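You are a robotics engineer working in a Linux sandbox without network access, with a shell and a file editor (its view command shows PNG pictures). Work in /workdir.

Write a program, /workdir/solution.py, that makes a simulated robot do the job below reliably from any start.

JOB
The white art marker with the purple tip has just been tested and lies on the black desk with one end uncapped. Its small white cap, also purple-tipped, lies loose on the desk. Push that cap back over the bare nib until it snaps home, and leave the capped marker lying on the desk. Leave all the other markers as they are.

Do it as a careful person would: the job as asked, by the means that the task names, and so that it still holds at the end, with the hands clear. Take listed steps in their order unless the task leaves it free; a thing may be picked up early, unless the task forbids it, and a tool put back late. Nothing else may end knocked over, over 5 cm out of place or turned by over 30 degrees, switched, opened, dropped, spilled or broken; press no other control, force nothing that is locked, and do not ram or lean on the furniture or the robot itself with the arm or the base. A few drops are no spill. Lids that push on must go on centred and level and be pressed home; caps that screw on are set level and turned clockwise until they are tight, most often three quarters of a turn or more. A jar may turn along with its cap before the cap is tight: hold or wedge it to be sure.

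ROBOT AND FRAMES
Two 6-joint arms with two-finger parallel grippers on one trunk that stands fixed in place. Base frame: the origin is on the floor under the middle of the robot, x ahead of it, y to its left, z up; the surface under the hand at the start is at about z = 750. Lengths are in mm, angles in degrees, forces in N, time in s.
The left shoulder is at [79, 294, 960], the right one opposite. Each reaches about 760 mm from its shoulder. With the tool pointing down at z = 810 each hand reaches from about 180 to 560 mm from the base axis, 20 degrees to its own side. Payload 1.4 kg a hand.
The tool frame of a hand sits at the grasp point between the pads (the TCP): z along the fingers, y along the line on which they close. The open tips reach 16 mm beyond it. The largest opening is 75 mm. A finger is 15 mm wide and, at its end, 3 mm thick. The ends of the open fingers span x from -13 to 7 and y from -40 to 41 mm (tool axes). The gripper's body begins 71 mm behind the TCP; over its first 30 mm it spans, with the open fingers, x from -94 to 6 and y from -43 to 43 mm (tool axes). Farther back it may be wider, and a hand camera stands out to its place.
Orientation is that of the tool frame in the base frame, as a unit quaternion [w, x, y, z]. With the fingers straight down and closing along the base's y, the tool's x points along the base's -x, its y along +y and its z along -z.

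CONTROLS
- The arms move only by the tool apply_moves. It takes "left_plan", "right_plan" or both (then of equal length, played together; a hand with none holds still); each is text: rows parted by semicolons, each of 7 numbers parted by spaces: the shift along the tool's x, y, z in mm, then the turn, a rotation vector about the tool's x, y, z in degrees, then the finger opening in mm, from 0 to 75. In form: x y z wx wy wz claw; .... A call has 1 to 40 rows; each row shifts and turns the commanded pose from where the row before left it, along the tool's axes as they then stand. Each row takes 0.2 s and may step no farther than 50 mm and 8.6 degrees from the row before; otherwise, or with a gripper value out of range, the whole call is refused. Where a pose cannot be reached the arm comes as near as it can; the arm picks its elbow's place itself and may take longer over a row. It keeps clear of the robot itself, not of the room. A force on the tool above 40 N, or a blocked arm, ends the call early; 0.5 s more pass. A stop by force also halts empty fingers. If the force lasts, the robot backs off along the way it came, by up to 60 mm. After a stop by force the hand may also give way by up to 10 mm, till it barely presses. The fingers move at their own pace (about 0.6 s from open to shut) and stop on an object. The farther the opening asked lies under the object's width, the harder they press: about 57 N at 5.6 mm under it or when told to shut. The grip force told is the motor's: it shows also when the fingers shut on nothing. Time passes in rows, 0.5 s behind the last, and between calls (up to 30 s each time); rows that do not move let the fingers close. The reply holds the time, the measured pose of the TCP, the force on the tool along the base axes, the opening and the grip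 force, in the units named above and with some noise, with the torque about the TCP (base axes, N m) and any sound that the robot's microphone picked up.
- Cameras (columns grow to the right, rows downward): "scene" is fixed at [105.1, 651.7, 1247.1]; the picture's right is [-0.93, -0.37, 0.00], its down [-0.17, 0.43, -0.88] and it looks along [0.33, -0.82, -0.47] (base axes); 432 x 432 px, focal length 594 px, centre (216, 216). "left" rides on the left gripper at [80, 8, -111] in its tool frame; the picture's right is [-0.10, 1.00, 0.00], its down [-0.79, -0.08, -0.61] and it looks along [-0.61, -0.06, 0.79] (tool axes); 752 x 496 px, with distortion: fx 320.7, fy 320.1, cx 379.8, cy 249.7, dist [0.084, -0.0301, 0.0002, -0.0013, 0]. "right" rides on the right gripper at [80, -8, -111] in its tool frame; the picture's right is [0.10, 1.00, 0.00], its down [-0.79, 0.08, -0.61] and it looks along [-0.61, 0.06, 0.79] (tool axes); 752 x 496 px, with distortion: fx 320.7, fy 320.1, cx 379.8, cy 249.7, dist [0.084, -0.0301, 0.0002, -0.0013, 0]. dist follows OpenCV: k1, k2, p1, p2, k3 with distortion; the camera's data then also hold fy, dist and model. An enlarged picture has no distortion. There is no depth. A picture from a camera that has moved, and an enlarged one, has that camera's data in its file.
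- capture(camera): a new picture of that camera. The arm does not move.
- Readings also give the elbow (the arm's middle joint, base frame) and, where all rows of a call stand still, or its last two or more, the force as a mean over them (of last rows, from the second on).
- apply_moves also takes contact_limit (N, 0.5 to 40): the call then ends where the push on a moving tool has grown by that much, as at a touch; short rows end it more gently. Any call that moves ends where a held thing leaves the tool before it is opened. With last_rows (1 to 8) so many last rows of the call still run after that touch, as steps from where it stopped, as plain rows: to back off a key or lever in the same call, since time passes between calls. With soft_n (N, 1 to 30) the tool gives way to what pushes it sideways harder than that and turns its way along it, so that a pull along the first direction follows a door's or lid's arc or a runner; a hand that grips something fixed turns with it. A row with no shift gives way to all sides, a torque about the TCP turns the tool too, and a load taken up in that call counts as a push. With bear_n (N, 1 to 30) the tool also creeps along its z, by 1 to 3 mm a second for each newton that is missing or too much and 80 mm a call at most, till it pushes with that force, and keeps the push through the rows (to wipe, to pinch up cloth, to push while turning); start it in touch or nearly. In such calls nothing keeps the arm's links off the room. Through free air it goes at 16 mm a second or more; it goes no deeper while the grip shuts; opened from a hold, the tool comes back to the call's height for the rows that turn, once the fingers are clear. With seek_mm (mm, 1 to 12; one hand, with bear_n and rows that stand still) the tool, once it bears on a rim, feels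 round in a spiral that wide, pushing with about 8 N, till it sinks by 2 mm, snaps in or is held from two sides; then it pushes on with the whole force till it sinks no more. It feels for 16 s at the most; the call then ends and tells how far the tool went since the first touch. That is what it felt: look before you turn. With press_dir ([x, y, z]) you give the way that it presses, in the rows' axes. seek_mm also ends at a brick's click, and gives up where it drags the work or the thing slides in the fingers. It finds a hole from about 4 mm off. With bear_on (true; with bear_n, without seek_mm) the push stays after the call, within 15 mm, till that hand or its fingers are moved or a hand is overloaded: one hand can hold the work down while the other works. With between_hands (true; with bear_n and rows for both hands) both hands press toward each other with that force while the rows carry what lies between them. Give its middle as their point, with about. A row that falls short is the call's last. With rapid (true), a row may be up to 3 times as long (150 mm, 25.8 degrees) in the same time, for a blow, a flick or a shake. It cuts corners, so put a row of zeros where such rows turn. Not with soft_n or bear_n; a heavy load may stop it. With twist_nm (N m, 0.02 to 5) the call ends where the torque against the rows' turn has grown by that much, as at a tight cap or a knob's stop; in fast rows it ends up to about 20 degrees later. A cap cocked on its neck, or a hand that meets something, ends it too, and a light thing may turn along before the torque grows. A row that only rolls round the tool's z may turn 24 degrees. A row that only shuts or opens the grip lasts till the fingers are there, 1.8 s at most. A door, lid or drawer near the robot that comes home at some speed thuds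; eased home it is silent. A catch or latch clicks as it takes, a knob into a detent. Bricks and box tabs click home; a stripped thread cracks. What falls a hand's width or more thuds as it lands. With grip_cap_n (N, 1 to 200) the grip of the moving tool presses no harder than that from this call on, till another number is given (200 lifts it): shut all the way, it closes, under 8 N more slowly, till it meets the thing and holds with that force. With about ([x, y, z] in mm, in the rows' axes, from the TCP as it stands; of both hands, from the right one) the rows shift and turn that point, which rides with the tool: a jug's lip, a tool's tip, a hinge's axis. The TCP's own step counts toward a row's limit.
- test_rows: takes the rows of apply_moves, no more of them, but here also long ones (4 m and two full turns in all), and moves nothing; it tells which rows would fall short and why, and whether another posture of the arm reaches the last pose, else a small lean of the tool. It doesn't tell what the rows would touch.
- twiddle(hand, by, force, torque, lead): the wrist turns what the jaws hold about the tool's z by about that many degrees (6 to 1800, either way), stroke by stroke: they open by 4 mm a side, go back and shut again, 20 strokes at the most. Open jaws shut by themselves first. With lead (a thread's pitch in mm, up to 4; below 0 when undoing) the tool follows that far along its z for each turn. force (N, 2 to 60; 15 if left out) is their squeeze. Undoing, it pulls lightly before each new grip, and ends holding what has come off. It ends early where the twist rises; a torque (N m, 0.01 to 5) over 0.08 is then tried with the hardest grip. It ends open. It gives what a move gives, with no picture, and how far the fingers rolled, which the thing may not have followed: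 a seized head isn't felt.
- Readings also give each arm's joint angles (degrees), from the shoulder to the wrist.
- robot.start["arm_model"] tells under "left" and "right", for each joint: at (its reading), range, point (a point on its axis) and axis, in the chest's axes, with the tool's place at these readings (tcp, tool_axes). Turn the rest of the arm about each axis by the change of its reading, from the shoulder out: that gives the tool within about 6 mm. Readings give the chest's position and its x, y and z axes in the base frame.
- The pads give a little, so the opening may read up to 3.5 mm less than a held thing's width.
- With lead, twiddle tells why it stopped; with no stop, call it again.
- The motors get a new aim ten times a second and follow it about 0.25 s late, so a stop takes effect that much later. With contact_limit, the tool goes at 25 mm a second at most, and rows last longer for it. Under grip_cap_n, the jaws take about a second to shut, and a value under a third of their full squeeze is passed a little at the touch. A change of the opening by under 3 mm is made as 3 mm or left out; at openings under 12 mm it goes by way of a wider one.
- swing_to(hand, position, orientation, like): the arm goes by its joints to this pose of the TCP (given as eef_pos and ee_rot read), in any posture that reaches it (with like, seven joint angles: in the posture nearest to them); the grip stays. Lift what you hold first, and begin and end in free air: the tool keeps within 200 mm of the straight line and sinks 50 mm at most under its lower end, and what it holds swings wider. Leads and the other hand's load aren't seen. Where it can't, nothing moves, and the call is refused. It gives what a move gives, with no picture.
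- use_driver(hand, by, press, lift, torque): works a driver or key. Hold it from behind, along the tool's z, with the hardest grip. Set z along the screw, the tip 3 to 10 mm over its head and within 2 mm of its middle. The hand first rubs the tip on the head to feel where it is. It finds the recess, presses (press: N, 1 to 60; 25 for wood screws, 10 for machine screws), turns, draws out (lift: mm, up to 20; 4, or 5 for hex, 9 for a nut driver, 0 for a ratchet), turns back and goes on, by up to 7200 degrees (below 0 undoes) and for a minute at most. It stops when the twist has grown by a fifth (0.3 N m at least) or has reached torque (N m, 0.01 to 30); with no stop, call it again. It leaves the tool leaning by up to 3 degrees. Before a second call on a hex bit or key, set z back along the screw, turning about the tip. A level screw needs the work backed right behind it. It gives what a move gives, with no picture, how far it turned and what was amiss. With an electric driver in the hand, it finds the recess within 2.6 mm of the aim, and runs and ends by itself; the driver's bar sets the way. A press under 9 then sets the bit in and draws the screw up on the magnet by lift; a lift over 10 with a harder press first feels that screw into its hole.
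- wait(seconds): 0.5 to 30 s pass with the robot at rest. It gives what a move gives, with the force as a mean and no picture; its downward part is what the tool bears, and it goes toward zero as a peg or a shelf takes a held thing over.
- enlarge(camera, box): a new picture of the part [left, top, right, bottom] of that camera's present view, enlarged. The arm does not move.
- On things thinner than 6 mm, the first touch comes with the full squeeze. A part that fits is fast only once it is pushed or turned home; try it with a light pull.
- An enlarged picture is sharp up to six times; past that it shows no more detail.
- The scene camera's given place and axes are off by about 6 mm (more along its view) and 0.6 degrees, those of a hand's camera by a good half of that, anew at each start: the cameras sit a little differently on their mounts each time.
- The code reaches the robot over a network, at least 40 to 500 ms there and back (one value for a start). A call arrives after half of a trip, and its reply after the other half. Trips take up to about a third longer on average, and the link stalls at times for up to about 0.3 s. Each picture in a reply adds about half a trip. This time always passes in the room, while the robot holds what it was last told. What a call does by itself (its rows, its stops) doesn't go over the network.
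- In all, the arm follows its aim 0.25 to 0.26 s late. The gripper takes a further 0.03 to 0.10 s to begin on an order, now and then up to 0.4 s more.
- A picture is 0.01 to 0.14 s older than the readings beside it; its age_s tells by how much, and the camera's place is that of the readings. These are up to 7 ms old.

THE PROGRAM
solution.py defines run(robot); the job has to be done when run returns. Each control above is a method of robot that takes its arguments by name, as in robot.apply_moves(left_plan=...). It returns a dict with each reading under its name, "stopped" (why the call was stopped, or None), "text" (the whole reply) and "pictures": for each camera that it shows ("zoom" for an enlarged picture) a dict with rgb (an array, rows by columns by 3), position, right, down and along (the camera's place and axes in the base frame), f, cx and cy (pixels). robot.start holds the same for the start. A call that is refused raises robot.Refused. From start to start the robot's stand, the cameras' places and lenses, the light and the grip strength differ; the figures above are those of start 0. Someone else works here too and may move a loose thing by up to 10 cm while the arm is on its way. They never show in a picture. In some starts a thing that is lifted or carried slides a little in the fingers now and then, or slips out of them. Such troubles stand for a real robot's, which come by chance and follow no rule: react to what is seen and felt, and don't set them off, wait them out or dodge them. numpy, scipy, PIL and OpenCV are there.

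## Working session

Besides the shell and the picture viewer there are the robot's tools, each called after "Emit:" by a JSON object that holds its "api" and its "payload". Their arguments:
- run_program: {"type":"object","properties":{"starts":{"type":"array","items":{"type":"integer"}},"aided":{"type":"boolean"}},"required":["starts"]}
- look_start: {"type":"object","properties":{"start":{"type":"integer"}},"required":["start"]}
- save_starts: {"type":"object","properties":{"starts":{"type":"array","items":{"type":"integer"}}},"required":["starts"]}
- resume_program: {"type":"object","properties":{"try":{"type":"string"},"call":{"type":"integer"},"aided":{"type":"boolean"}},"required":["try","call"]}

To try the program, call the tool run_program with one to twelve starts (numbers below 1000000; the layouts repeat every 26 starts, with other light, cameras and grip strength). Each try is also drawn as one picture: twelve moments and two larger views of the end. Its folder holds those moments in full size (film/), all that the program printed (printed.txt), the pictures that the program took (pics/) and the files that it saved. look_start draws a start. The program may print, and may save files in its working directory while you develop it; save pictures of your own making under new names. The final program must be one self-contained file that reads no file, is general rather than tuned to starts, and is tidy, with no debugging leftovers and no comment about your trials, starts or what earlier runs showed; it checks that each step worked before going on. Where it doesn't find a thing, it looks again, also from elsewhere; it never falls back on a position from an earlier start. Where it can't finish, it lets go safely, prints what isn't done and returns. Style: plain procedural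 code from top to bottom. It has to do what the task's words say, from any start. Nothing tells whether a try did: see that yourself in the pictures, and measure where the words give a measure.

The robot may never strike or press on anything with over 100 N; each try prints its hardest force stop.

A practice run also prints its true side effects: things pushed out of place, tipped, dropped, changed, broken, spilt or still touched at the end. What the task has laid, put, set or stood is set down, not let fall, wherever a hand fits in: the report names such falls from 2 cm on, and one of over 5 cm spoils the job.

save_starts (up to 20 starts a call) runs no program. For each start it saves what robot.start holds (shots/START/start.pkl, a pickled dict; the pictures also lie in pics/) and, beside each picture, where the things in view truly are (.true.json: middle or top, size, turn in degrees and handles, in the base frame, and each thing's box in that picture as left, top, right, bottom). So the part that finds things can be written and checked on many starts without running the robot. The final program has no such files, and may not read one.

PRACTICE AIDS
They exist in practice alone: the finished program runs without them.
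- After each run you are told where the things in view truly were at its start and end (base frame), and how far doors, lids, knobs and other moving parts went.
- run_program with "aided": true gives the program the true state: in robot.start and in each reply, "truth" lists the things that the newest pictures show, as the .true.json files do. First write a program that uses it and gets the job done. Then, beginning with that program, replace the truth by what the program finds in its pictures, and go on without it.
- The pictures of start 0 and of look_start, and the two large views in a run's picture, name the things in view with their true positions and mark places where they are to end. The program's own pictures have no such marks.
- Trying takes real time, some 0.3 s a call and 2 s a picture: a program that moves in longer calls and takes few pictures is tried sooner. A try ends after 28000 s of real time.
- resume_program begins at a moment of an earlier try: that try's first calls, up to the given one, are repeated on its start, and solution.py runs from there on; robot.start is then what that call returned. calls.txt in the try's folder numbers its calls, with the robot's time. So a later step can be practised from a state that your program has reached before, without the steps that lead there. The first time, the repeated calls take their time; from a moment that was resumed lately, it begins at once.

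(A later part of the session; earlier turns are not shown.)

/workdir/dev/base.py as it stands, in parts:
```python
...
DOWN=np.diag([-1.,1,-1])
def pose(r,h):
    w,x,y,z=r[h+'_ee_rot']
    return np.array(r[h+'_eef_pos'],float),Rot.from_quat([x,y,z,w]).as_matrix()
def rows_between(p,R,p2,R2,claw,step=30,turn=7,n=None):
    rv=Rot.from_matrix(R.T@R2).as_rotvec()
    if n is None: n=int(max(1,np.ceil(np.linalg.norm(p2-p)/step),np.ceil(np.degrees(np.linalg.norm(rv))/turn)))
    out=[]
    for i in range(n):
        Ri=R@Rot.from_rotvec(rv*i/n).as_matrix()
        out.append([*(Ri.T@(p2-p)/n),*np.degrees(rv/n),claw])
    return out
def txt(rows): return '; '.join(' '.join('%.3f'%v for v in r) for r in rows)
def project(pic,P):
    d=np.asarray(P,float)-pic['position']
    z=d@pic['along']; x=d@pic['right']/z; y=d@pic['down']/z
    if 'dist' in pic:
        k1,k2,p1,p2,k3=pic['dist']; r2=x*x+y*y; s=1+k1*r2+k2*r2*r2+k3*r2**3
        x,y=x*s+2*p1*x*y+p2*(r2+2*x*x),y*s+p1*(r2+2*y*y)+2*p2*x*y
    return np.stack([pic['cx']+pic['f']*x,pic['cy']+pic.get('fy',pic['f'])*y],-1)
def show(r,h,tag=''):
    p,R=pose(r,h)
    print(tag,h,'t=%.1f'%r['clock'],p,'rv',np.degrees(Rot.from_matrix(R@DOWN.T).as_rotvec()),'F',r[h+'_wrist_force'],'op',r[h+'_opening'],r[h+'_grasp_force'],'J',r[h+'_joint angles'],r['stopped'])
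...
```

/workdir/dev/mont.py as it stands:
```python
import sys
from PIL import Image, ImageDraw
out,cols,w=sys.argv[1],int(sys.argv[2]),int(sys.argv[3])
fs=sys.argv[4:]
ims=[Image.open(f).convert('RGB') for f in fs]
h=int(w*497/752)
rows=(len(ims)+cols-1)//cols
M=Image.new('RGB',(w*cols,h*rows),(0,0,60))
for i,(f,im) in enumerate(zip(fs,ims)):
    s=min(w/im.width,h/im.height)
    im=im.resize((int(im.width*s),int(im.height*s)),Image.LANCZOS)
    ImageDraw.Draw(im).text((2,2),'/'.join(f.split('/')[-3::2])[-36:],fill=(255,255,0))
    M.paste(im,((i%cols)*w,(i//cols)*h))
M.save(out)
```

```bash
cd /workdir; ls runs/004_start1; grep '^\[' runs/004_start1/printed.txt | sed 's/ op 0.0//; s/left //; s/None//' | cut -c1-170 | head -58
```

```text
calls.txt
film
film.png
log.pkl
pics
printed.txt
solution.py
[ 350 -200  950] right t=1.1 [ 351.3 -195.6  947.1] rv [ 0.11 -0.34 -0.11] F [4.9, 2.0, 0.2] 37.3 J [17.3, 17.4, 0.0, 91.9, 70.4, 90.0, 17.4] 
[330 260 830] t=2.9 [334.8 257.6 833.6] rv [ 0.34 -0.8   0.23] F [0.7, -0.4, 3.4] 38.4 J [7.8, 19.0, 0.0, 117.3, 43.1, 90.4, 8.0] 
[330 260 790] t=5.2 [334.6 258.5 793.5] rv [ 0.34 -0.46  0.23] F [0.3, -1.0, 0.8] 38.7 J [7.6, 24.6, 0.0, 120.4, 34.7, 90.4, 7.8] 
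[330 260 775] t=7.0 [333.  259.8 778.3] rv [ 0.34 -0.46  0.23] F [-0.5, -0.3, 1.3] 38.5 J [7.4, 26.7, 0.0, 121.7, 31.3, 90.4, 7.6] 
[330 260 765] t=8.6 [332.2 260.2 768.2] rv [ 0.34 -0.46  0.23] F [0.7, -0.9, 1.7] 38.6 J [7.4, 28.2, 0.0, 122.4, 29.2, 90.4, 7.6] 
[330 260 760] t=10.2 [333.1 259.7 765.8] rv [ 0.34 -0.46  0.23] F [-1.5, 0.0, 4.1] 38.4 J [7.4, 28.6, 0.0, 122.4, 28.6, 90.4, 7.6] 
[330 260 755] t=11.8 [333.1 259.8 765.6] rv [ 0.23 -0.46  0.23] F [-2.5, -0.6, 9.2] 38.5 J [7.4, 28.7, 0.0, 122.4, 28.5, 90.4, 7.6] 
[330 260 750] t=13.4 [333.  259.6 765.5] rv [ 0.23 -0.46  0.23] F [-2.7, 0.5, 12.4] 38.2 J [7.4, 28.7, 0.0, 122.4, 28.5, 90.4, 7.6] 
[330 260 745] t=15.1 [333.  259.5 765.4] rv [ 0.23 -0.46  0.23] F [-4.2, 0.1, 17.7] 38.5 J [7.4, 28.8, 0.0, 122.3, 28.5, 90.4, 7.6] 
[330 260 740] t=16.7 [333.1 259.4 765.3] rv [ 0.34 -0.23  0.23] F [-4.6, 0.3, 21.1] 38.2 J [7.4, 28.9, 0.0, 122.1, 28.8, 90.4, 7.6] 
[330 260 735] t=18.3 [333.2 259.4 765.1] rv [0.34 0.   0.11] F [-3.5, 0.4, 24.6] 39.0 J [7.4, 29.1, 0.0, 121.9, 29.0, 90.3, 7.6] 
[330 260 830] t=20.5 [328.2 259.5 826.2] rv [0.23 0.69 0.  ] F [0.2, 0.3, -2.1] 38.9 J [7.4, 19.9, 0.0, 118.3, 42.6, 90.1, 7.5] 
[380 260 830] t=22.4 [378.  259.6 826.5] rv [ -0.46 -29.32   0.46] F [4.4, -0.2, -0.3] 38.8 J [8.0, 6.6, 0.0, 137.8, 6.4, 93.6, 7.5] 
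[380 260 790] t=24.6 [381.  259.7 791.9] rv [ -0.58 -30.13   0.23] F [0.6, -0.6, 1.5] 39.1 J [8.0, 13.4, 0.0, 140.9, -4.3, 93.6, 7.3] 
[380 260 775] t=26.4 [380.2 259.2 777.4] rv [ -0.46 -30.16   0.23] F [-0.3, 0.1, 1.4] 38.9 J [8.1, 16.4, 0.0, 142.1, -8.5, 93.6, 7.4] 
[380 260 765] t=28.0 [380.8 259.  767.8] rv [ -0.46 -30.13   0.23] F [0.1, 0.9, 2.3] 38.7 J [8.1, 18.7, 0.0, 142.2, -10.8, 93.6, 7.4] 
[380 260 760] t=29.6 [380.8 259.3 762.9] rv [ -0.46 -30.02   0.23] F [-0.2, 0.5, 2.1] 38.6 J [8.1, 19.9, 0.0, 142.4, -12.1, 93.7, 7.4] 
[380 260 755] t=31.3 [381.3 259.1 761.7] rv [ -0.46 -30.16   0.23] F [-2.9, 1.5, 9.7] 38.3 J [8.2, 20.2, 0.0, 142.5, -12.7, 93.7, 7.4] 
[380 260 750] t=32.9 [381.3 259.1 761.4] rv [ -0.35 -30.38   0.12] F [-7.4, 1.8, 17.2] 38.9 J [8.2, 20.3, 0.0, 142.7, -13.1, 93.8, 7.4] 
[380 260 745] t=34.5 [381.4 259.2 761.2] rv [ -0.46 -30.49   0.23] F [-10.1, 1.9, 24.2] 38.2 J [8.2, 20.3, 0.0, 142.8, -13.3, 93.8, 7.4] 
[380 260 830] t=36.5 [377.5 259.6 825.7] rv [ -0.23 -29.43   0.12] F [-0.1, 1.3, -2.1] 38.2 J [8.2, 6.6, 0.0, 138.1, 6.1, 93.8, 7.3] 
[330 230 830] t=38.8 [327.5 229.7 830. ] rv [-34.55   0.12  -0.12] F [-4.4, -2.6, 1.3] 38.8 J [-4.4, 23.1, 0.0, 120.6, 39.4, 55.6, -5.4] 
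[330 230 790] t=41.0 [331.3 230.5 791.3] rv [-34.55  -0.12  -0.12] F [-0.4, 0.3, 2.2] 38.4 J [-4.5, 29.6, 0.0, 122.0, 31.3, 55.6, -5.6] 
[330 230 775] t=42.8 [331.3 230.4 777.2] rv [-34.55  -0.23  -0.23] F [0.7, 0.0, 1.7] 39.0 J [-4.4, 32.0, 0.0, 122.6, 28.2, 55.6, -5.5] 
[330 230 765] t=44.4 [330.6 230.2 768.1] rv [-34.55  -0.23  -0.23] F [0.3, -0.4, 2.4] 38.5 J [-4.4, 33.5, 0.0, 122.9, 26.4, 55.6, -5.5] 
[330 230 760] t=46.0 [331.1 229.8 763.2] rv [-34.55  -0.23  -0.35] F [-0.2, 0.2, 1.5] 37.7 J [-4.3, 34.5, 0.0, 122.9, 25.4, 55.6, -5.5] 
[330 230 755] t=47.7 [331.2 229.6 762.5] rv [-34.91  -0.35  -0.12] F [-2.1, -0.4, 5.3] 38.6 J [-4.5, 34.8, 0.0, 122.9, 25.2, 55.3, -5.5] 
[330 230 750] t=49.3 [331.1 229.4 762.1] rv [-35.75  -0.12   0.47] F [-4.4, 2.1, 9.8] 38.4 J [-4.9, 35.3, 0.0, 122.8, 25.3, 54.3, -5.5] 
[330 230 745] t=50.9 [330.8 229.6 761.9] rv [-36.61   0.     1.17] F [-3.3, 3.9, 12.6] 39.0 J [-5.4, 35.6, 0.0, 122.7, 25.2, 53.6, -5.3] 
[330 230 740] t=52.5 [330.8 229.8 761.5] rv [-37.19   0.35   1.75] F [-2.6, 5.1, 14.7] 39.3 J [-5.7, 36.2, 0.0, 122.3, 25.6, 53.0, -5.3] 
[330 230 735] t=54.1 [330.9 229.9 761. ] rv [-37.91   0.7    2.57] F [-3.6, 7.0, 18.2] 38.0 J [-6.1, 36.8, 0.0, 122.0, 25.9, 52.3, -5.1] 
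[330 230 730] t=55.8 [330.9 230.1 760.6] rv [-38.42   1.05   3.15] F [-3.4, 8.7, 21.7] 38.3 J [-6.5, 37.2, 0.0, 121.8, 26.0, 51.8, -4.9] 
[330 230 830] t=58.0 [327.2 228.6 827.4] rv [-35.75   0.7    0.58] F [0.3, -0.7, -2.3] 38.8 J [-4.8, 24.2, 0.0, 120.5, 39.3, 54.4, -5.5] 
[330 230 850] t=60.4 [327.  230.3 846. ] rv [-0.34  0.57 -0.11] F [-1.6, -0.1, -1.7] 38.8 J [12.4, 18.1, 0.0, 115.4, 47.0, 89.6, 12.3] 
[332. 230. 850.] t=61.8 [329.1 229.8 847.1] rv [-0.46  0.34 -0.11] F [-1.5, 0.3, -0.9] 38.3 J [12.4, 18.1, 0.0, 115.1, 47.0, 89.6, 12.3] 
[334. 230. 850.] t=63.2 [332.7 229.4 849.4] rv [-0.34 -0.11 -0.11] F [-3.8, 0.7, 0.5] 38.7 J [12.4, 18.2, 0.0, 114.2, 47.4, 89.6, 12.3] 
[336. 230. 850.] t=64.7 [334.4 229.4 850.2] rv [-0.34 -0.11  0.  ] F [-2.6, 0.5, -0.6] 38.8 J [12.3, 18.4, 0.0, 113.7, 47.7, 89.6, 12.3] 
[338. 230. 850.] t=66.1 [336.  229.3 849.9] rv [-0.34  0.    0.  ] F [-3.8, 0.0, -0.9] 38.2 J [12.3, 18.8, 0.0, 113.2, 47.8, 89.6, 12.3] 
[340. 230. 850.] t=67.5 [337.8 229.1 849.7] rv [-0.34 -0.11  0.  ] F [-3.5, 0.6, -0.7] 38.0 J [12.3, 19.1, 0.0, 112.9, 47.8, 89.6, 12.3] 
[338. 230. 850.] t=68.9 [337.5 229.3 849.8] rv [-0.34  0.    0.  ] F [-0.8, -0.3, -0.8] 38.3 J [12.2, 19.1, 0.0, 112.9, 47.9, 89.6, 12.3] 
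[336. 230. 850.] t=70.4 [337.4 229.1 849.7] rv [-0.34  0.    0.  ] F [1.2, -0.5, -0.4] 38.1 J [12.3, 19.1, 0.0, 112.9, 47.9, 89.6, 12.3] 
[334. 230. 850.] t=71.8 [334.9 229.  848.3] rv [-0.34  0.34 -0.11] F [1.3, 0.8, 1.0] 38.9 J [12.4, 19.1, 0.0, 113.3, 47.8, 89.6, 12.3] 
[332. 230. 850.] t=73.2 [333.  229.3 847.4] rv [-0.34  0.57 -0.11] F [3.1, -0.5, -0.9] 38.1 J [12.4, 19.0, 0.0, 113.7, 47.8, 89.6, 12.3] 
[330. 230. 850.] t=74.6 [329.5 229.9 846.7] rv [-0.23  0.69 -0.11] F [2.6, 0.5, -1.1] 38.7 J [12.4, 18.7, 0.0, 114.5, 47.6, 89.6, 12.3] 
[328. 230. 850.] t=76.0 [328.  230.  847.1] rv [-0.23  0.69 -0.11] F [2.8, -0.9, -0.3] 38.4 J [12.5, 18.3, 0.0, 114.9, 47.5, 89.6, 12.3] 
[326. 230. 850.] t=77.5 [326.4 230.3 847.6] rv [-0.23  0.69 -0.11] F [3.9, -0.4, -0.9] 38.9 J [12.5, 17.9, 0.0, 115.3, 47.4, 89.6, 12.3] 
[330. 232. 850.] t=78.9 [326.9 231.3 847.6] rv [-0.23  0.69  0.  ] F [-0.4, -0.1, -0.2] 38.6 J [12.3, 17.9, 0.0, 115.3, 47.5, 89.6, 12.3] 
[330. 234. 850.] t=80.3 [327.1 232.1 847.6] rv [-0.23  0.69  0.  ] F [-0.7, -0.4, -1.0] 38.2 J [12.1, 17.9, 0.0, 115.3, 47.5, 89.6, 12.1] 
[330. 236. 850.] t=81.7 [327.6 234.2 847.7] rv [-0.23  0.69  0.  ] F [0.0, -1.4, -1.0] 38.4 J [11.8, 17.9, 0.0, 115.2, 47.5, 89.6, 11.8] 
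[330. 238. 850.] t=83.2 [327.9 236.2 847.7] rv [-0.23  0.69  0.  ] F [-0.7, 1.1, -1.6] 38.7 J [11.4, 17.9, 0.0, 115.2, 47.5, 89.7, 11.4] 
[330. 240. 850.] t=84.6 [328.4 237.9 847.7] rv [-0.23  0.57  0.  ] F [0.5, -0.8, -0.9] 38.6 J [11.1, 17.9, 0.0, 115.2, 47.5, 89.7, 11.0] 
[330. 238. 850.] t=86.0 [328.2 237.3 847.9] rv [-0.23  0.57 -0.11] F [-0.7, 1.1, -1.2] 38.6 J [11.2, 17.9, 0.0, 115.2, 47.5, 89.7, 11.1] 
[330. 236. 850.] t=87.4 [327.9 236.5 847.9] rv [-0.23  0.69 -0.23] F [-1.1, 0.2, -2.0] 38.2 J [11.3, 17.9, 0.0, 115.2, 47.6, 89.7, 11.2] 
[330. 234. 850.] t=88.8 [328.3 234.4 848.4] rv [-0.23  0.57 -0.23] F [-1.6, 1.3, -1.3] 38.4 J [11.7, 17.9, 0.0, 115.0, 47.7, 89.7, 11.5] 
[330. 232. 850.] t=90.3 [328.6 232.4 849.1] rv [-0.34  0.46 -0.23] F [-1.4, 1.3, -0.6] 38.7 J [12.0, 17.9, 0.0, 114.9, 47.7, 89.7, 11.8] 
[330. 230. 850.] t=91.7 [328.3 230.  849. ] rv [-0.34  0.46 -0.11] F [-1.7, 1.0, -0.3] 38.7 J [12.5, 17.9, 0.0, 114.9, 47.7, 89.6, 12.3] 
[330. 228. 850.] t=93.1 [328.1 228.9 849.1] rv [-0.34  0.46 -0.23] F [-1.4, -0.1, -0.5] 38.3 J [12.7, 17.9, 0.0, 114.9, 47.7, 89.6, 12.5] 
[330. 226. 850.] t=94.5 [327.7 227.2 849. ] rv [-0.34  0.46 -0.23] F [-2.1, 1.6, -0.8] 38.4 J [13.0, 17.9, 0.0, 114.8, 47.7, 89.6, 12.8] 
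```

```bash
cd /workdir; cat > dev/kin.py <<'E'
import numpy as np
from scipy.spatial.transform import Rotation as Rot
JI=[0,1,3,4,5,6]
class Kin:
    def __init__(s,m,chest=(0,0,960)):
        s.at=np.array(m['at'])[JI]; s.pt=np.array(m['point'])[JI]+chest; s.ax=np.array(m['axis'])[JI]
        s.ax/=np.linalg.norm(s.ax,axis=1)[:,None]
        s.rng=np.array(m['range'])[JI]; s.tcp=np.array(m['tcp'])+chest; s.R=Rot.from_matrix(np.array(m['tool_axes']).T).as_matrix()
    def fk(s,q,full=False):
        A=np.eye(3); b=np.zeros(3); P=[];W=[]
        for i in range(6):
            P.append(A@s.pt[i]+b); W.append(A@s.ax[i])
            Ri=Rot.from_rotvec(s.ax[i]*np.radians(q[i]-s.at[i])).as_matrix()
            b=b+A@(s.pt[i]-Ri@s.pt[i]); A=A@Ri
        p=A@s.tcp+b; R=A@s.R
        J=np.array([[*np.cross(w,p-c),*w] for c,w in zip(P,W)]).T
        return (p,R,J,np.array(P)) if full else (p,R,J)
    def ik(s,p,R,q0=None,it=40):
        q=np.array(s.at if q0 is None else q0,float)
        for _ in range(it):
            a,A,J=s.fk(q)
            e=np.r_[p-a,200*Rot.from_matrix(R@A.T).as_rotvec()]
            if np.abs(e).max()<1e-3: break
            J=J.copy(); J[3:]*=200
            d=np.linalg.solve(J.T@J+25*np.eye(6),J.T@e)
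            d*=min(1,0.4/np.abs(d).max())
            q=q+np.degrees(d)
        return q,np.linalg.norm(e)
E
cat > /tmp/k.py <<'E'
import sys; sys.path.insert(0,'dev')
from base import *; from kin import *
am,log=pickle.load(open('runs/004_start1/log.pkl','rb'))
K=Kin(am['left'])
X=[];Y=[]
for h,(p,R),r in log:
    if h!='left': continue
    q=np.array(r['left_joint angles'])[JI]
    a,A,J=K.fk(q); pm,Rm=pose(r,'left')
    qc,e=K.ik(p,R,q); qm,e=K.ik(pm,Rm,q)
    F=np.array(r.get('left_mean force',r['left_wrist_force'])); T=np.array(r['left_ft_torque'])
    tau=J[:3].T@F/1000+J[3:].T@T
    X.append(np.radians(qm-qc));Y.append(tau)
    if abs(F[2])>9 or len(X)%8==0: print(a-pm,qm-qc,tau)
X=np.array(X);Y=np.array(Y)
print((X*Y).sum(0)/(X*X).sum(0))
E
python3 /tmp/k.py
```

```text
[-0.31  0.07 -0.16] [ 0.08 -1.69 -0.76  2.02  0.29  0.31] [ 0.29 -2.17 -0.77  0.63 -0.19  0.09]
[-0.21  0.27 -0.06] [ 0.12 -2.56 -0.88  3.02  0.29  0.35] [ 0.06 -2.87 -0.49  1.2  -0.03  0.02]
[ 0.19  0.32 -0.18] [ 0.14 -3.44 -1.01  4.03  0.29  0.37] [ 0.   -3.75 -0.58  1.61 -0.01 -0.02]
[-0.03  0.43  0.14] [ 0.2  -4.14 -1.41  5.36  0.37  0.43] [ 0.05 -4.73 -1.08  1.77 -0.05 -0.  ]
[-0.2   0.15  0.06] [ 0.2  -4.83 -1.76  6.64  0.34  0.31] [-0.03 -5.88 -1.99  1.69 -0.09 -0.01]
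[-0.35  0.22 -0.05] [-0.16 -0.59 -0.24  0.75 -0.46  0.2 ] [-0.18 -0.56 -0.16  0.01  0.06  0.02]
[-0.33 -0.23  0.05] [-0.12 -1.48 -0.33  1.59 -0.42  0.22] [-0.16 -2.19 -0.39  0.1   0.07 -0.05]
[-0.59  0.1  -0.33] [-0.03 -2.67 -0.24  2.49 -0.27  0.14] [-0.15 -3.85 -0.45  0.24  0.1  -0.06]
[-0.66  0.   -0.21] [-0.12 -3.89 -0.22  3.57 -0.38  0.2 ] [-0.05 -5.36 -0.52  0.38  0.07 -0.06]
[ 0.07 -0.14  0.38] [ 0.18 -0.8   0.04  0.4   0.42  0.07] [ 0.04 -0.54 -0.21  0.16 -0.2   0.12]
[-0.81 -0.21 -0.09] [-0.27 -1.98 -0.18  2.14 -0.75  0.19] [-0.27 -1.69  0.41  1.09 -0.48  0.04]
[0.37 0.17 0.14] [-0.77 -2.57 -0.17  3.06 -1.6   0.28] [-0.8  -2.71 -0.17  1.17 -0.58  0.09]
[ 0.31 -0.08  0.02] [-1.1  -3.04 -0.46  4.32 -2.13  0.37] [-1.1  -3.22 -0.12  1.47 -0.76  0.12]
[-0.03 -0.14  0.02] [-1.51 -3.45 -0.68  5.45 -2.81  0.62] [-1.6  -3.98 -0.37  1.67 -0.8   0.08]
[0.35 0.24 0.09] [-1.8  -3.96 -0.91  6.66 -3.28  0.75] [-2.16 -4.81 -0.78  1.78 -0.84  0.15]
[-0.08  0.1   0.02] [-0.14  0.61  0.42 -0.25 -0.69  0.2 ] [-0.01  0.47  0.32 -0.07  0.08 -0.04]
[-0.26 -0.32  0.09] [-0.07  0.27 -0.3  -0.05 -0.34 -0.07] [ 0.14 -0.39 -0.91 -0.54 -0.15  0.03]
[-0.14 -0.46  0.13] [ 0.21  0.43  0.15  0.04 -0.36  0.21] [ 0.2   0.21 -0.11 -0.26 -0.17  0.06]
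[-0.68 -0.13 -0.19] [-0.28  0.05  0.26  0.06 -0.43 -0.51] [-0.25  0.23  0.37  0.15  0.17 -0.08]
[ 0.12 -0.09 -0.05] [ 0.07  0.35 -0.08  0.35 -0.37  0.07] [-0.03 -0.22 -0.61 -0.38 -0.04  0.04]
[57.94 63.52 65.93 16.15 12.07  6.93]
```

```bash
cd /workdir; cat > dev/e3.py <<'E'
def run(robot):
    r=robot.start
    cmd={h:pose(r,h) for h in ('left','right')}
    def go(h,p,R,claw=0,step=30,still=0,**kw):
        rows=rows_between(*cmd[h],np.array(p,float),R,claw,step=step)+[[0,0,0,0,0,0,claw]]*still
        r=robot.apply_moves(**{h+'_plan':txt(rows)},**kw)
        cmd[h]=(np.array(p,float),R)
        show(r,h,str(np.array(p)))
        return r
    pic=robot.start['pictures']['scene']
    for P in ([450,80,757],[350,80,757],[380,-40,765]):
        c=project(pic,P)
        robot.enlarge(camera='scene',box=[int(c[0]-36),int(c[1]-36),int(c[0]+36),int(c[1]+36)])
    go('right',[350,-250,950],DOWN)
    go('left',[460,80,830],DOWN,claw=15)
    robot.capture(camera='left')
    robot.enlarge(camera='left',box=[226,0,526,300])
    robot.enlarge(camera='left',box=[300,180,460,290])
    go('left',[400,80,850],DOWN,claw=15)
    robot.enlarge(camera='left',box=[226,0,526,300])
    go('left',[350,250,900],DOWN,claw=15)
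    R=Rot.from_euler('y',-45,degrees=True).as_matrix()@DOWN
    go('right',[380,-40,810],R,claw=40)
    pic=robot.capture(camera='right')['pictures']['right']
    c=project(pic,[380,-40,765])
    robot.enlarge(camera='right',box=[int(c[0]-90),int(c[1]-60),int(c[0]+90),int(c[1]+60)])
    go('right',[380,-100,900],DOWN,claw=15)
    # closeness test
    u=np.array([0,-np.cos(.55),np.sin(.55)])
    side=np.array([1.,0,0]); zl=np.cross(side,u); zl*=-np.sign(zl[2])
    RL=np.c_[-u,np.cross(zl,-u),zl]
    PL=np.array([350,80,850.])
    go('left',PL,RL,claw=15)
    for sx in (1,-1):
        RR=np.c_[side*sx,np.cross(-u,side*sx),-u]
        rows=rows_between(*cmd['right'],PL+u*120,RR,15,step=150,turn=30)
        print(robot.test_rows(right_plan=txt(rows))['text'])
    go('right',PL+u*120,RR,claw=15)
    robot.capture(camera='left');robot.capture(camera='right');robot.capture(camera='scene')
    print(robot.test_rows(right_plan='; '.join(['0 0 10 0 0 0 15']*14))['text'])
E
cat dev/base.py dev/e3.py > solution.py
```

```text
(no output)
```

Emit:
{"api": "run_program", "payload": {"starts": [7]}}

```text
start 7: the program ran to its end; ended at 21 s after 23 calls; force stops 0; side effects: none; picture: runs/005_start7/film.png
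truly, at the start (base frame, mm): purple-tipped art marker middle [400.0, 80.0, 757.0], turned -90.0 degrees; chisel end cap middle [340.0, 80.0, 757.0], turned 90.0 degrees; fine end cap middle [380.0, -40.0, 765.0], turned -90.0 degrees; spare paper sheet middle [575.0, -201.0, 750.0], its own corners [[473.0, -50.0, 750.0], [468.0, -347.0, 750.0], [678.0, -351.0, 750.0], [683.0, -54.0, 750.0]], 100% lying open; paper sheet middle [578.0, -198.0, 750.0], its own corners [[473.0, -50.0, 750.0], [473.0, -347.0, 752.0], [683.0, -346.0, 752.0], [683.0, -49.0, 750.0]], 100% lying open; small whiteboard middle [595.0, 512.0, 754.0], turned -87.0 degrees; chisel end cap middle [699.0, -56.0, 757.0], turned 94.0 degrees
truly, at the end (base frame, mm): purple-tipped art marker middle [400.0, 80.0, 757.0], turned -90.0 degrees; chisel end cap middle [340.0, 80.0, 757.0], turned 90.0 degrees; fine end cap middle [380.0, -40.0, 765.0], turned -90.0 degrees; spare paper sheet middle [575.0, -201.0, 750.0], its own corners [[473.0, -50.0, 750.0], [468.0, -347.0, 750.0], [678.0, -351.0, 750.0], [683.0, -54.0, 750.0]], 100% lying open; paper sheet middle [578.0, -198.0, 750.0], its own corners [[473.0, -50.0, 750.0], [473.0, -347.0, 752.0], [683.0, -346.0, 752.0], [683.0, -49.0, 750.0]], 100% lying open; chisel end cap middle [700.0, -88.0, 757.0], turned 94.0 degrees; chisel end cap middle [700.0, -104.0, 757.0], turned 94.0 degrees; chisel end cap middle [700.0, -120.0, 757.0], turned 94.0 degrees; chisel end cap middle [701.0, -136.0, 757.0], turned 93.0 degrees; chisel end cap middle [701.0, -152.0, 757.0], turned 92.0 degrees; chisel end cap middle [701.0, -168.0, 757.0], turned 92.0 degrees; chisel end cap middle [704.0, -184.0, 757.0], turned 92.0 degrees; chisel end cap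 middle [701.0, -200.0, 757.0], turned 92.0 degrees; chisel end cap middle [702.0, -216.0, 757.0], turned 92.0 degrees; chisel end cap middle [702.0, -232.0, 757.0], turned 91.0 degrees; teal-tipped art marker middle [759.0, -83.0, 757.0], turned -86.0 degrees
[ 350 -250  950] right t=2.5 [ 349.5 -247.2  950.3] rv [ 0.11  0.   -0.23] F [5.3, 1.6, 1.4] op 0.0 45.6 J [9.0, 14.6, 0.0, 94.8, 70.5, 89.9, 9.1] None
[460  80 830] left t=4.6 [458.7  81.3 833.9] rv [-0.57 -0.34 -0.34] F [-11.1, 6.2, 0.1] op 14.8 0.0 J [26.1, 56.9, 0.0, 53.6, 68.9, 89.6, 25.9] None
[400  80 850] left t=6.7 [399.9  80.4 847.4] rv [-0.11  0.69 -0.34] F [7.2, -2.5, -0.1] op 14.8 0.1 J [29.6, 43.3, 0.0, 75.5, 61.8, 89.5, 29.3] None
[350 250 900] left t=9.0 [352.5 249.  897.4] rv [-0.23  0.23  0.11] F [7.6, -0.9, -0.4] op 14.8 0.0 J [8.5, 17.6, 0.0, 103.2, 59.3, 89.8, 8.6] None
[380 -40 810] right t=11.5 [378.9 -40.3 813.1] rv [  0.35 -44.77  -0.12] F [-0.7, -1.9, 2.7] op 40.0 0.1 J [48.0, 24.0, 0.0, 124.4, -2.3, 121.3, 38.3] None
[ 380 -100  900] right t=14.2 [377.8 -99.8 902.7] rv [-0.11 -0.46 -0.23] F [-7.2, -4.2, -1.7] op 15.1 0.0 J [29.0, 32.7, 0.0, 79.9, 67.0, 90.3, 29.2] None
[350.  80. 850.] left t=17.6 [350.3  83.  851.7] rv [-24.14 -24.4  -86.94] F [-2.0, 1.1, 0.8] op 14.8 0.0 J [30.2, 16.4, 0.0, 117.2, 29.3, 63.7, -55.1] None
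right hand would fall short: row 4, 5, 6 (row 4: joint 6 at its end (1 is at the shoulder); short by 3.0 mm and 4.0 degrees; no clear posture reaches the last pose from here; it does with the tool turned by [11.0, -6.0, -9.0] degrees about the base axes)
every row is in reach
[350.   -22.3  912.72] right t=20.4 [351.3 -22.3 909.4] rv [58.    0.12  0.12] F [3.3, 2.1, -0.2] op 15.1 0.1 J [22.2, 21.7, 0.0, 117.0, 10.4, 38.2, 37.4] None
every row is in reach
```

```bash
cd /workdir/runs/005_start7/pics; ls *.png; python3 /workdir/dev/mont.py /tmp/a.png 3 520 $(ls *.png | grep -v ^000)
```

```text
000_left.png
000_right.png
000_scene.png
001_zoom.png
002_zoom.png
003_zoom.png
006_left.png
007_zoom.png
009_zoom.png
011_zoom.png
015_right.png
016_zoom.png
023_left.png
024_right.png
025_scene.png
```

View /tmp/a.png

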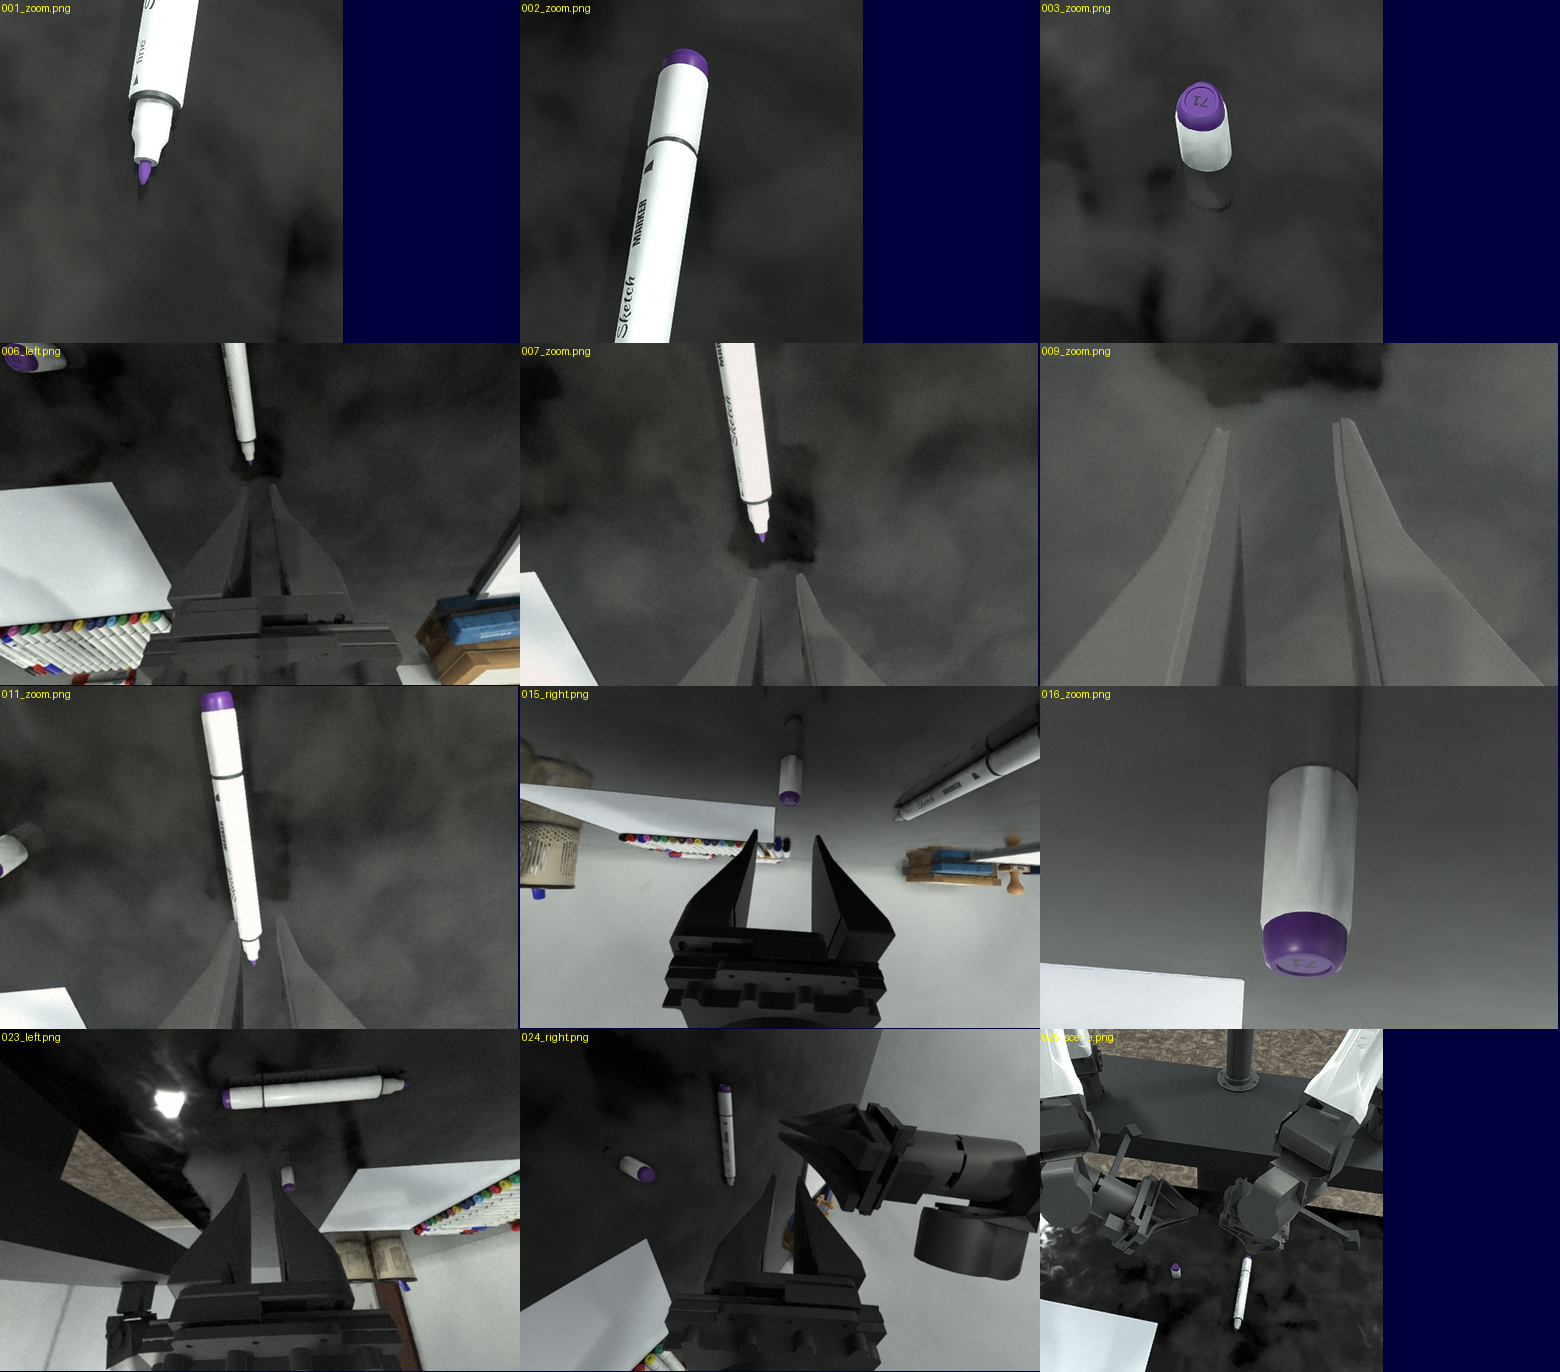

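```bash
cd /workdir; cat > dev/util.py <<'E'
import json, numpy as np, cv2
from PIL import Image
def load(f):
    f=f.replace('.png','').replace('.json','')
    d=json.load(open(f+'.json'))
    d={k:(np.array(v,float) if isinstance(v,list) else v) for k,v in d.items()}
    d['rgb']=np.array(Image.open(f+'.png').convert('RGB'))
    return d
E
cat > /tmp/rect.py <<'E'
import sys; sys.path.insert(0,'dev')
from base import *; from util import *
from scipy import ndimage as ni
def rect(pic,O,u,s0,s1,sc=14):
    w=np.cross(u,O-pic['position']); w/=np.linalg.norm(w)
    S,T=np.meshgrid(np.arange(s0,s1,1/sc),np.arange(-14,14,1/sc))
    P=O+S[...,None]*u+T[...,None]*w
    uv=project(pic,P).astype(np.float32)
    im=cv2.remap(pic['rgb'],uv[...,0]-.5,uv[...,1]-.5,cv2.INTER_CUBIC)
    for s in range(int(s0),int(s1)):
        x=int((s-s0)*sc); im[:(24 if s%10==0 else 14 if s%5==0 else 6),x]=(255,255,0)
        if s%10==0: cv2.putText(im,str(s),(x+2,34),0,0.45,(255,255,0))
    for t in range(-14,14): im[int((t+14)*sc),:(14 if t%5==0 else 6)]=(255,255,0)
    return im
def ray(pic,u,v): return pic['along']+(u-pic['cx'])/pic['f']*pic['right']+(v-pic['cy'])/pic['f']*pic['down']
def onz(pic,u,v,z):
    d=ray(pic,u,v); return pic['position']+d*(z-pic['position'][2])/d[2]
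D='runs/005_start7/pics/'
p=load(D+'001_zoom'); O=onz(p,143*432/343,183*432/343,757); print(O)
a=rect(p,O,np.array([1.,0,0]),-50,5)
p=load(D+'002_zoom'); b=rect(p,O,np.array([1.,0,0]),-150,-95)
p=load(D+'003_zoom'); O2=onz(p,(1200-1040)*432/343,100*432/343,781); print(O2)
c=rect(p,O2,np.array([0,0,-1.]),-10,45)
Image.fromarray(np.vstack([a,b,c])).save('/tmp/a.png')
E
python3 /tmp/rect.py
```

```text
[453.87  72.68 757.  ]
[366.23 -46.95 781.  ]
```

View /tmp/a.png

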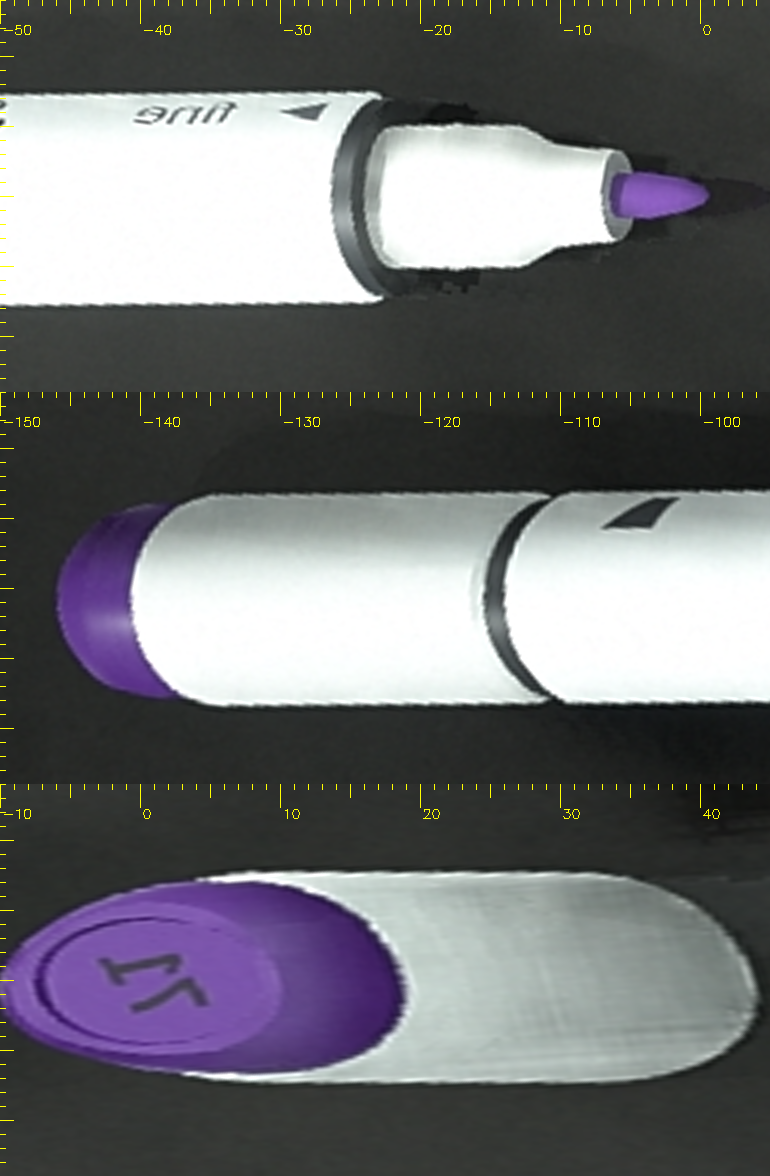

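```bash
cd /workdir; cat > /tmp/t.py <<'E'
import sys; sys.path.insert(0,'dev')
from base import *; from util import *
tiles=[]
for s in range(26):
    d=pickle.load(open(f'shots/{s}/start.pkl','rb'))
    row=[]
    for h in ('left','right'):
        p,R=pose(d,h); pic=d['pictures'][h]
        if s<12: print(s,h,R.T@(pic['position']-p),R.T@pic['along'],pic['f'],pic['cx'],pic['cy'],pic['dist'][:2])
        for sy in (-1,1):
            c=project(pic,p+R@np.array([0,sy*37.5,16]))
            x,y=int(c[0]),int(c[1])
            t=pic['rgb'][y-24:y+36,x-30:x+30].astype(float)
            t=np.clip((t-t.mean())*4+128,0,255).astype(np.uint8)
            t=cv2.resize(t,None,fx=2,fy=2,interpolation=cv2.INTER_CUBIC)
            cv2.drawMarker(t,(60,48),(255,0,0),0,6)
            row.append(t)
    tiles.append(np.hstack(row))
Image.fromarray(np.vstack([np.hstack(tiles[i:i+3]) for i in range(0,18,3)])).save('/tmp/a.png')
E
python3 /tmp/t.py
```

```text
0 left [  80.39    7.6  -110.79] [-0.61 -0.06  0.79] 320.7 379.8 249.7 [ 0.08 -0.03]
0 right [  81.99   -7.86 -111.06] [-0.61  0.06  0.79] 320.7 379.8 249.7 [ 0.08 -0.03]
1 left [  80.77    8.22 -110.96] [-0.61 -0.06  0.79] 320.7 379.8 249.7 [ 0.08 -0.03]
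1 right [  81.88   -8.45 -110.8 ] [-0.61  0.06  0.79] 320.7 379.8 249.7 [ 0.08 -0.03]
2 left [  80.25    7.67 -110.82] [-0.61 -0.06  0.79] 320.7 379.8 249.7 [ 0.08 -0.03]
2 right [  79.04   -8.53 -110.83] [-0.61  0.06  0.79] 320.7 379.8 249.7 [ 0.08 -0.03]
3 left [  80.34    8.15 -110.61] [-0.61 -0.06  0.79] 320.7 379.8 249.7 [ 0.08 -0.03]
3 right [  77.72   -7.18 -108.56] [-0.61  0.06  0.79] 320.7 379.8 249.7 [ 0.08 -0.03]
4 left [  80.47    7.68 -111.03] [-0.61 -0.06  0.79] 320.7 379.8 249.7 [ 0.08 -0.03]
4 right [  80.46   -9.49 -111.02] [-0.61  0.06  0.79] 320.7 379.8 249.7 [ 0.08 -0.03]
5 left [  80.6     7.82 -110.8 ] [-0.61 -0.06  0.79] 320.7 379.8 249.7 [ 0.08 -0.03]
5 right [  79.52   -9.09 -111.34] [-0.61  0.06  0.79] 320.7 379.8 249.7 [ 0.08 -0.03]
6 left [  80.42    8.03 -110.79] [-0.61 -0.06  0.79] 320.7 379.8 249.7 [ 0.08 -0.03]
6 right [  80.65   -9.08 -110.75] [-0.61  0.06  0.79] 320.7 379.8 249.7 [ 0.08 -0.03]
7 left [  80.37    7.97 -110.87] [-0.61 -0.06  0.79] 320.7 379.8 249.7 [ 0.08 -0.03]
7 right [  78.96   -9.13 -109.7 ] [-0.61  0.06  0.79] 320.7 379.8 249.7 [ 0.08 -0.03]
8 left [  80.29    7.94 -110.77] [-0.61 -0.06  0.79] 320.7 379.8 249.7 [ 0.08 -0.03]
8 right [  82.71   -6.42 -109.41] [-0.61  0.06  0.79] 320.7 379.8 249.7 [ 0.08 -0.03]
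9 left [  80.34    8.04 -110.64] [-0.61 -0.06  0.79] 320.7 379.8 249.7 [ 0.08 -0.03]
9 right [  78.98   -6.98 -110.95] [-0.61  0.06  0.79] 320.7 379.8 249.7 [ 0.08 -0.03]
10 left [  80.49    8.13 -110.77] [-0.61 -0.06  0.79] 320.7 379.8 249.7 [ 0.08 -0.03]
10 right [  78.96   -6.99 -111.19] [-0.61  0.06  0.79] 320.7 379.8 249.7 [ 0.08 -0.03]
11 left [  80.16    8.04 -110.79] [-0.61 -0.06  0.79] 320.7 379.8 249.7 [ 0.08 -0.03]
11 right [  78.95   -7.25 -111.54] [-0.61  0.06  0.79] 320.7 379.8 249.7 [ 0.08 -0.03]
```

View /tmp/a.png

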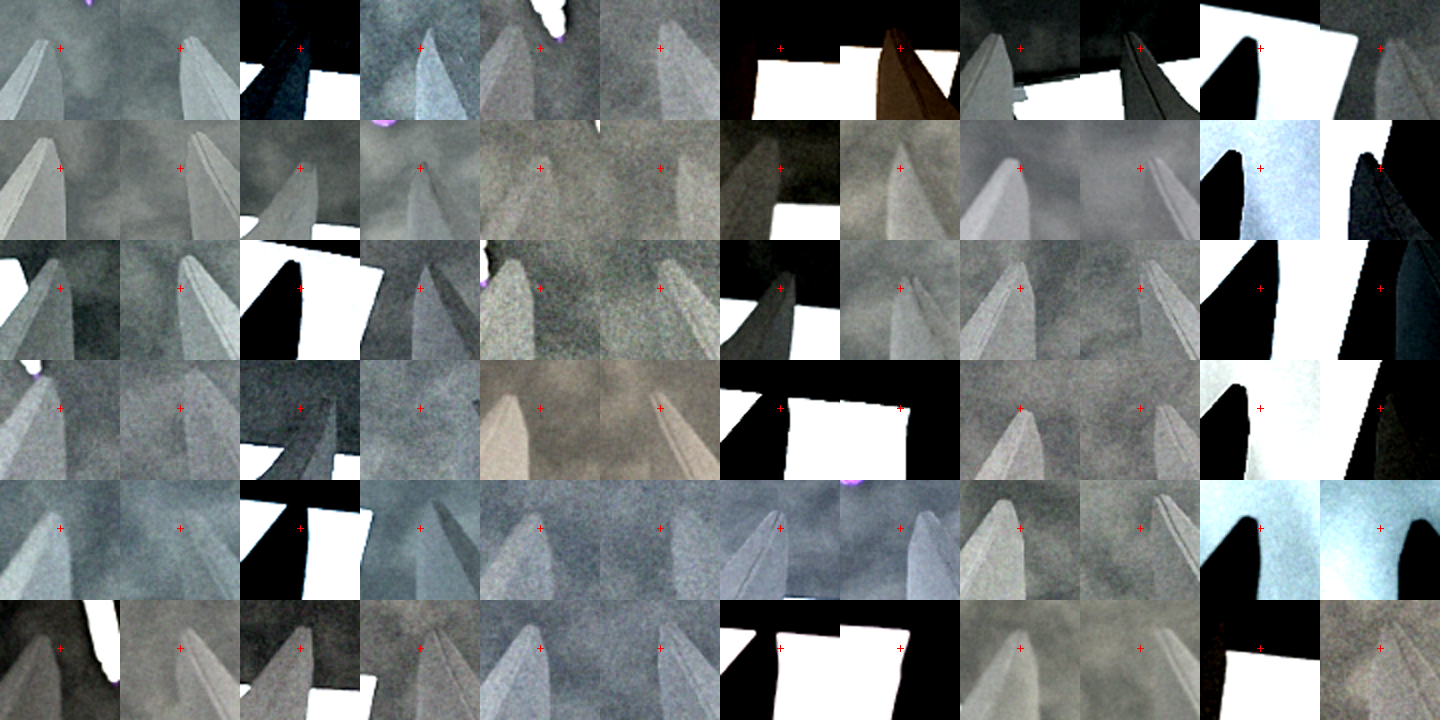

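```bash
cd /workdir; cat > dev/e4.py <<'E'
def run(robot):
    r=robot.start
    cmd={h:pose(r,h) for h in ('left','right')}
    log=[]
    def go(h,p,R,claw=0,step=30,still=0,**kw):
        rows=rows_between(*cmd[h],np.array(p,float),R,claw,step=step)+[[0,0,0,0,0,0,claw]]*still
        r=robot.apply_moves(**{h+'_plan':txt(rows)},**kw)
        cmd[h]=(np.array(p,float),R)
        return r
    R=Rot.from_euler('y',-65,degrees=True).as_matrix()@DOWN
    for h,y in (('left',230),('right',-230)):
        go(h,[470,y,930],R,claw=75)
    for h,y in (('left',230),('right',-230)):
        for o in (75,20):
            go(h,[470,y,930],R,claw=o,still=4)
            r=robot.enlarge(camera=h,box=[230,170,530,368])
            log.append((h,o,r))
    pickle.dump(log,open('log.pkl','wb'))
    if robot.start['left_eef_pos'][0]==336.6:
        go('left',[350,60,900],Rot.from_euler('z',-20,degrees=True).as_matrix()@DOWN,claw=15)
        RR=np.array([[-1,0,0],[0,0,1],[0,1,0.]])
        RR=Rot.from_euler('x',-25,degrees=True).as_matrix()@RR
        go('right',[350,-60,880],RR,claw=15)
        pic=robot.capture(camera='right')['pictures']['right']
        c=project(pic,[350,60,920])
        robot.enlarge(camera='right',box=[int(c[0]-90),int(c[1]-60),int(c[0]+90),int(c[1]+60)])
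E
cat dev/base.py dev/e4.py > solution.py
```

```text
(no output)
```

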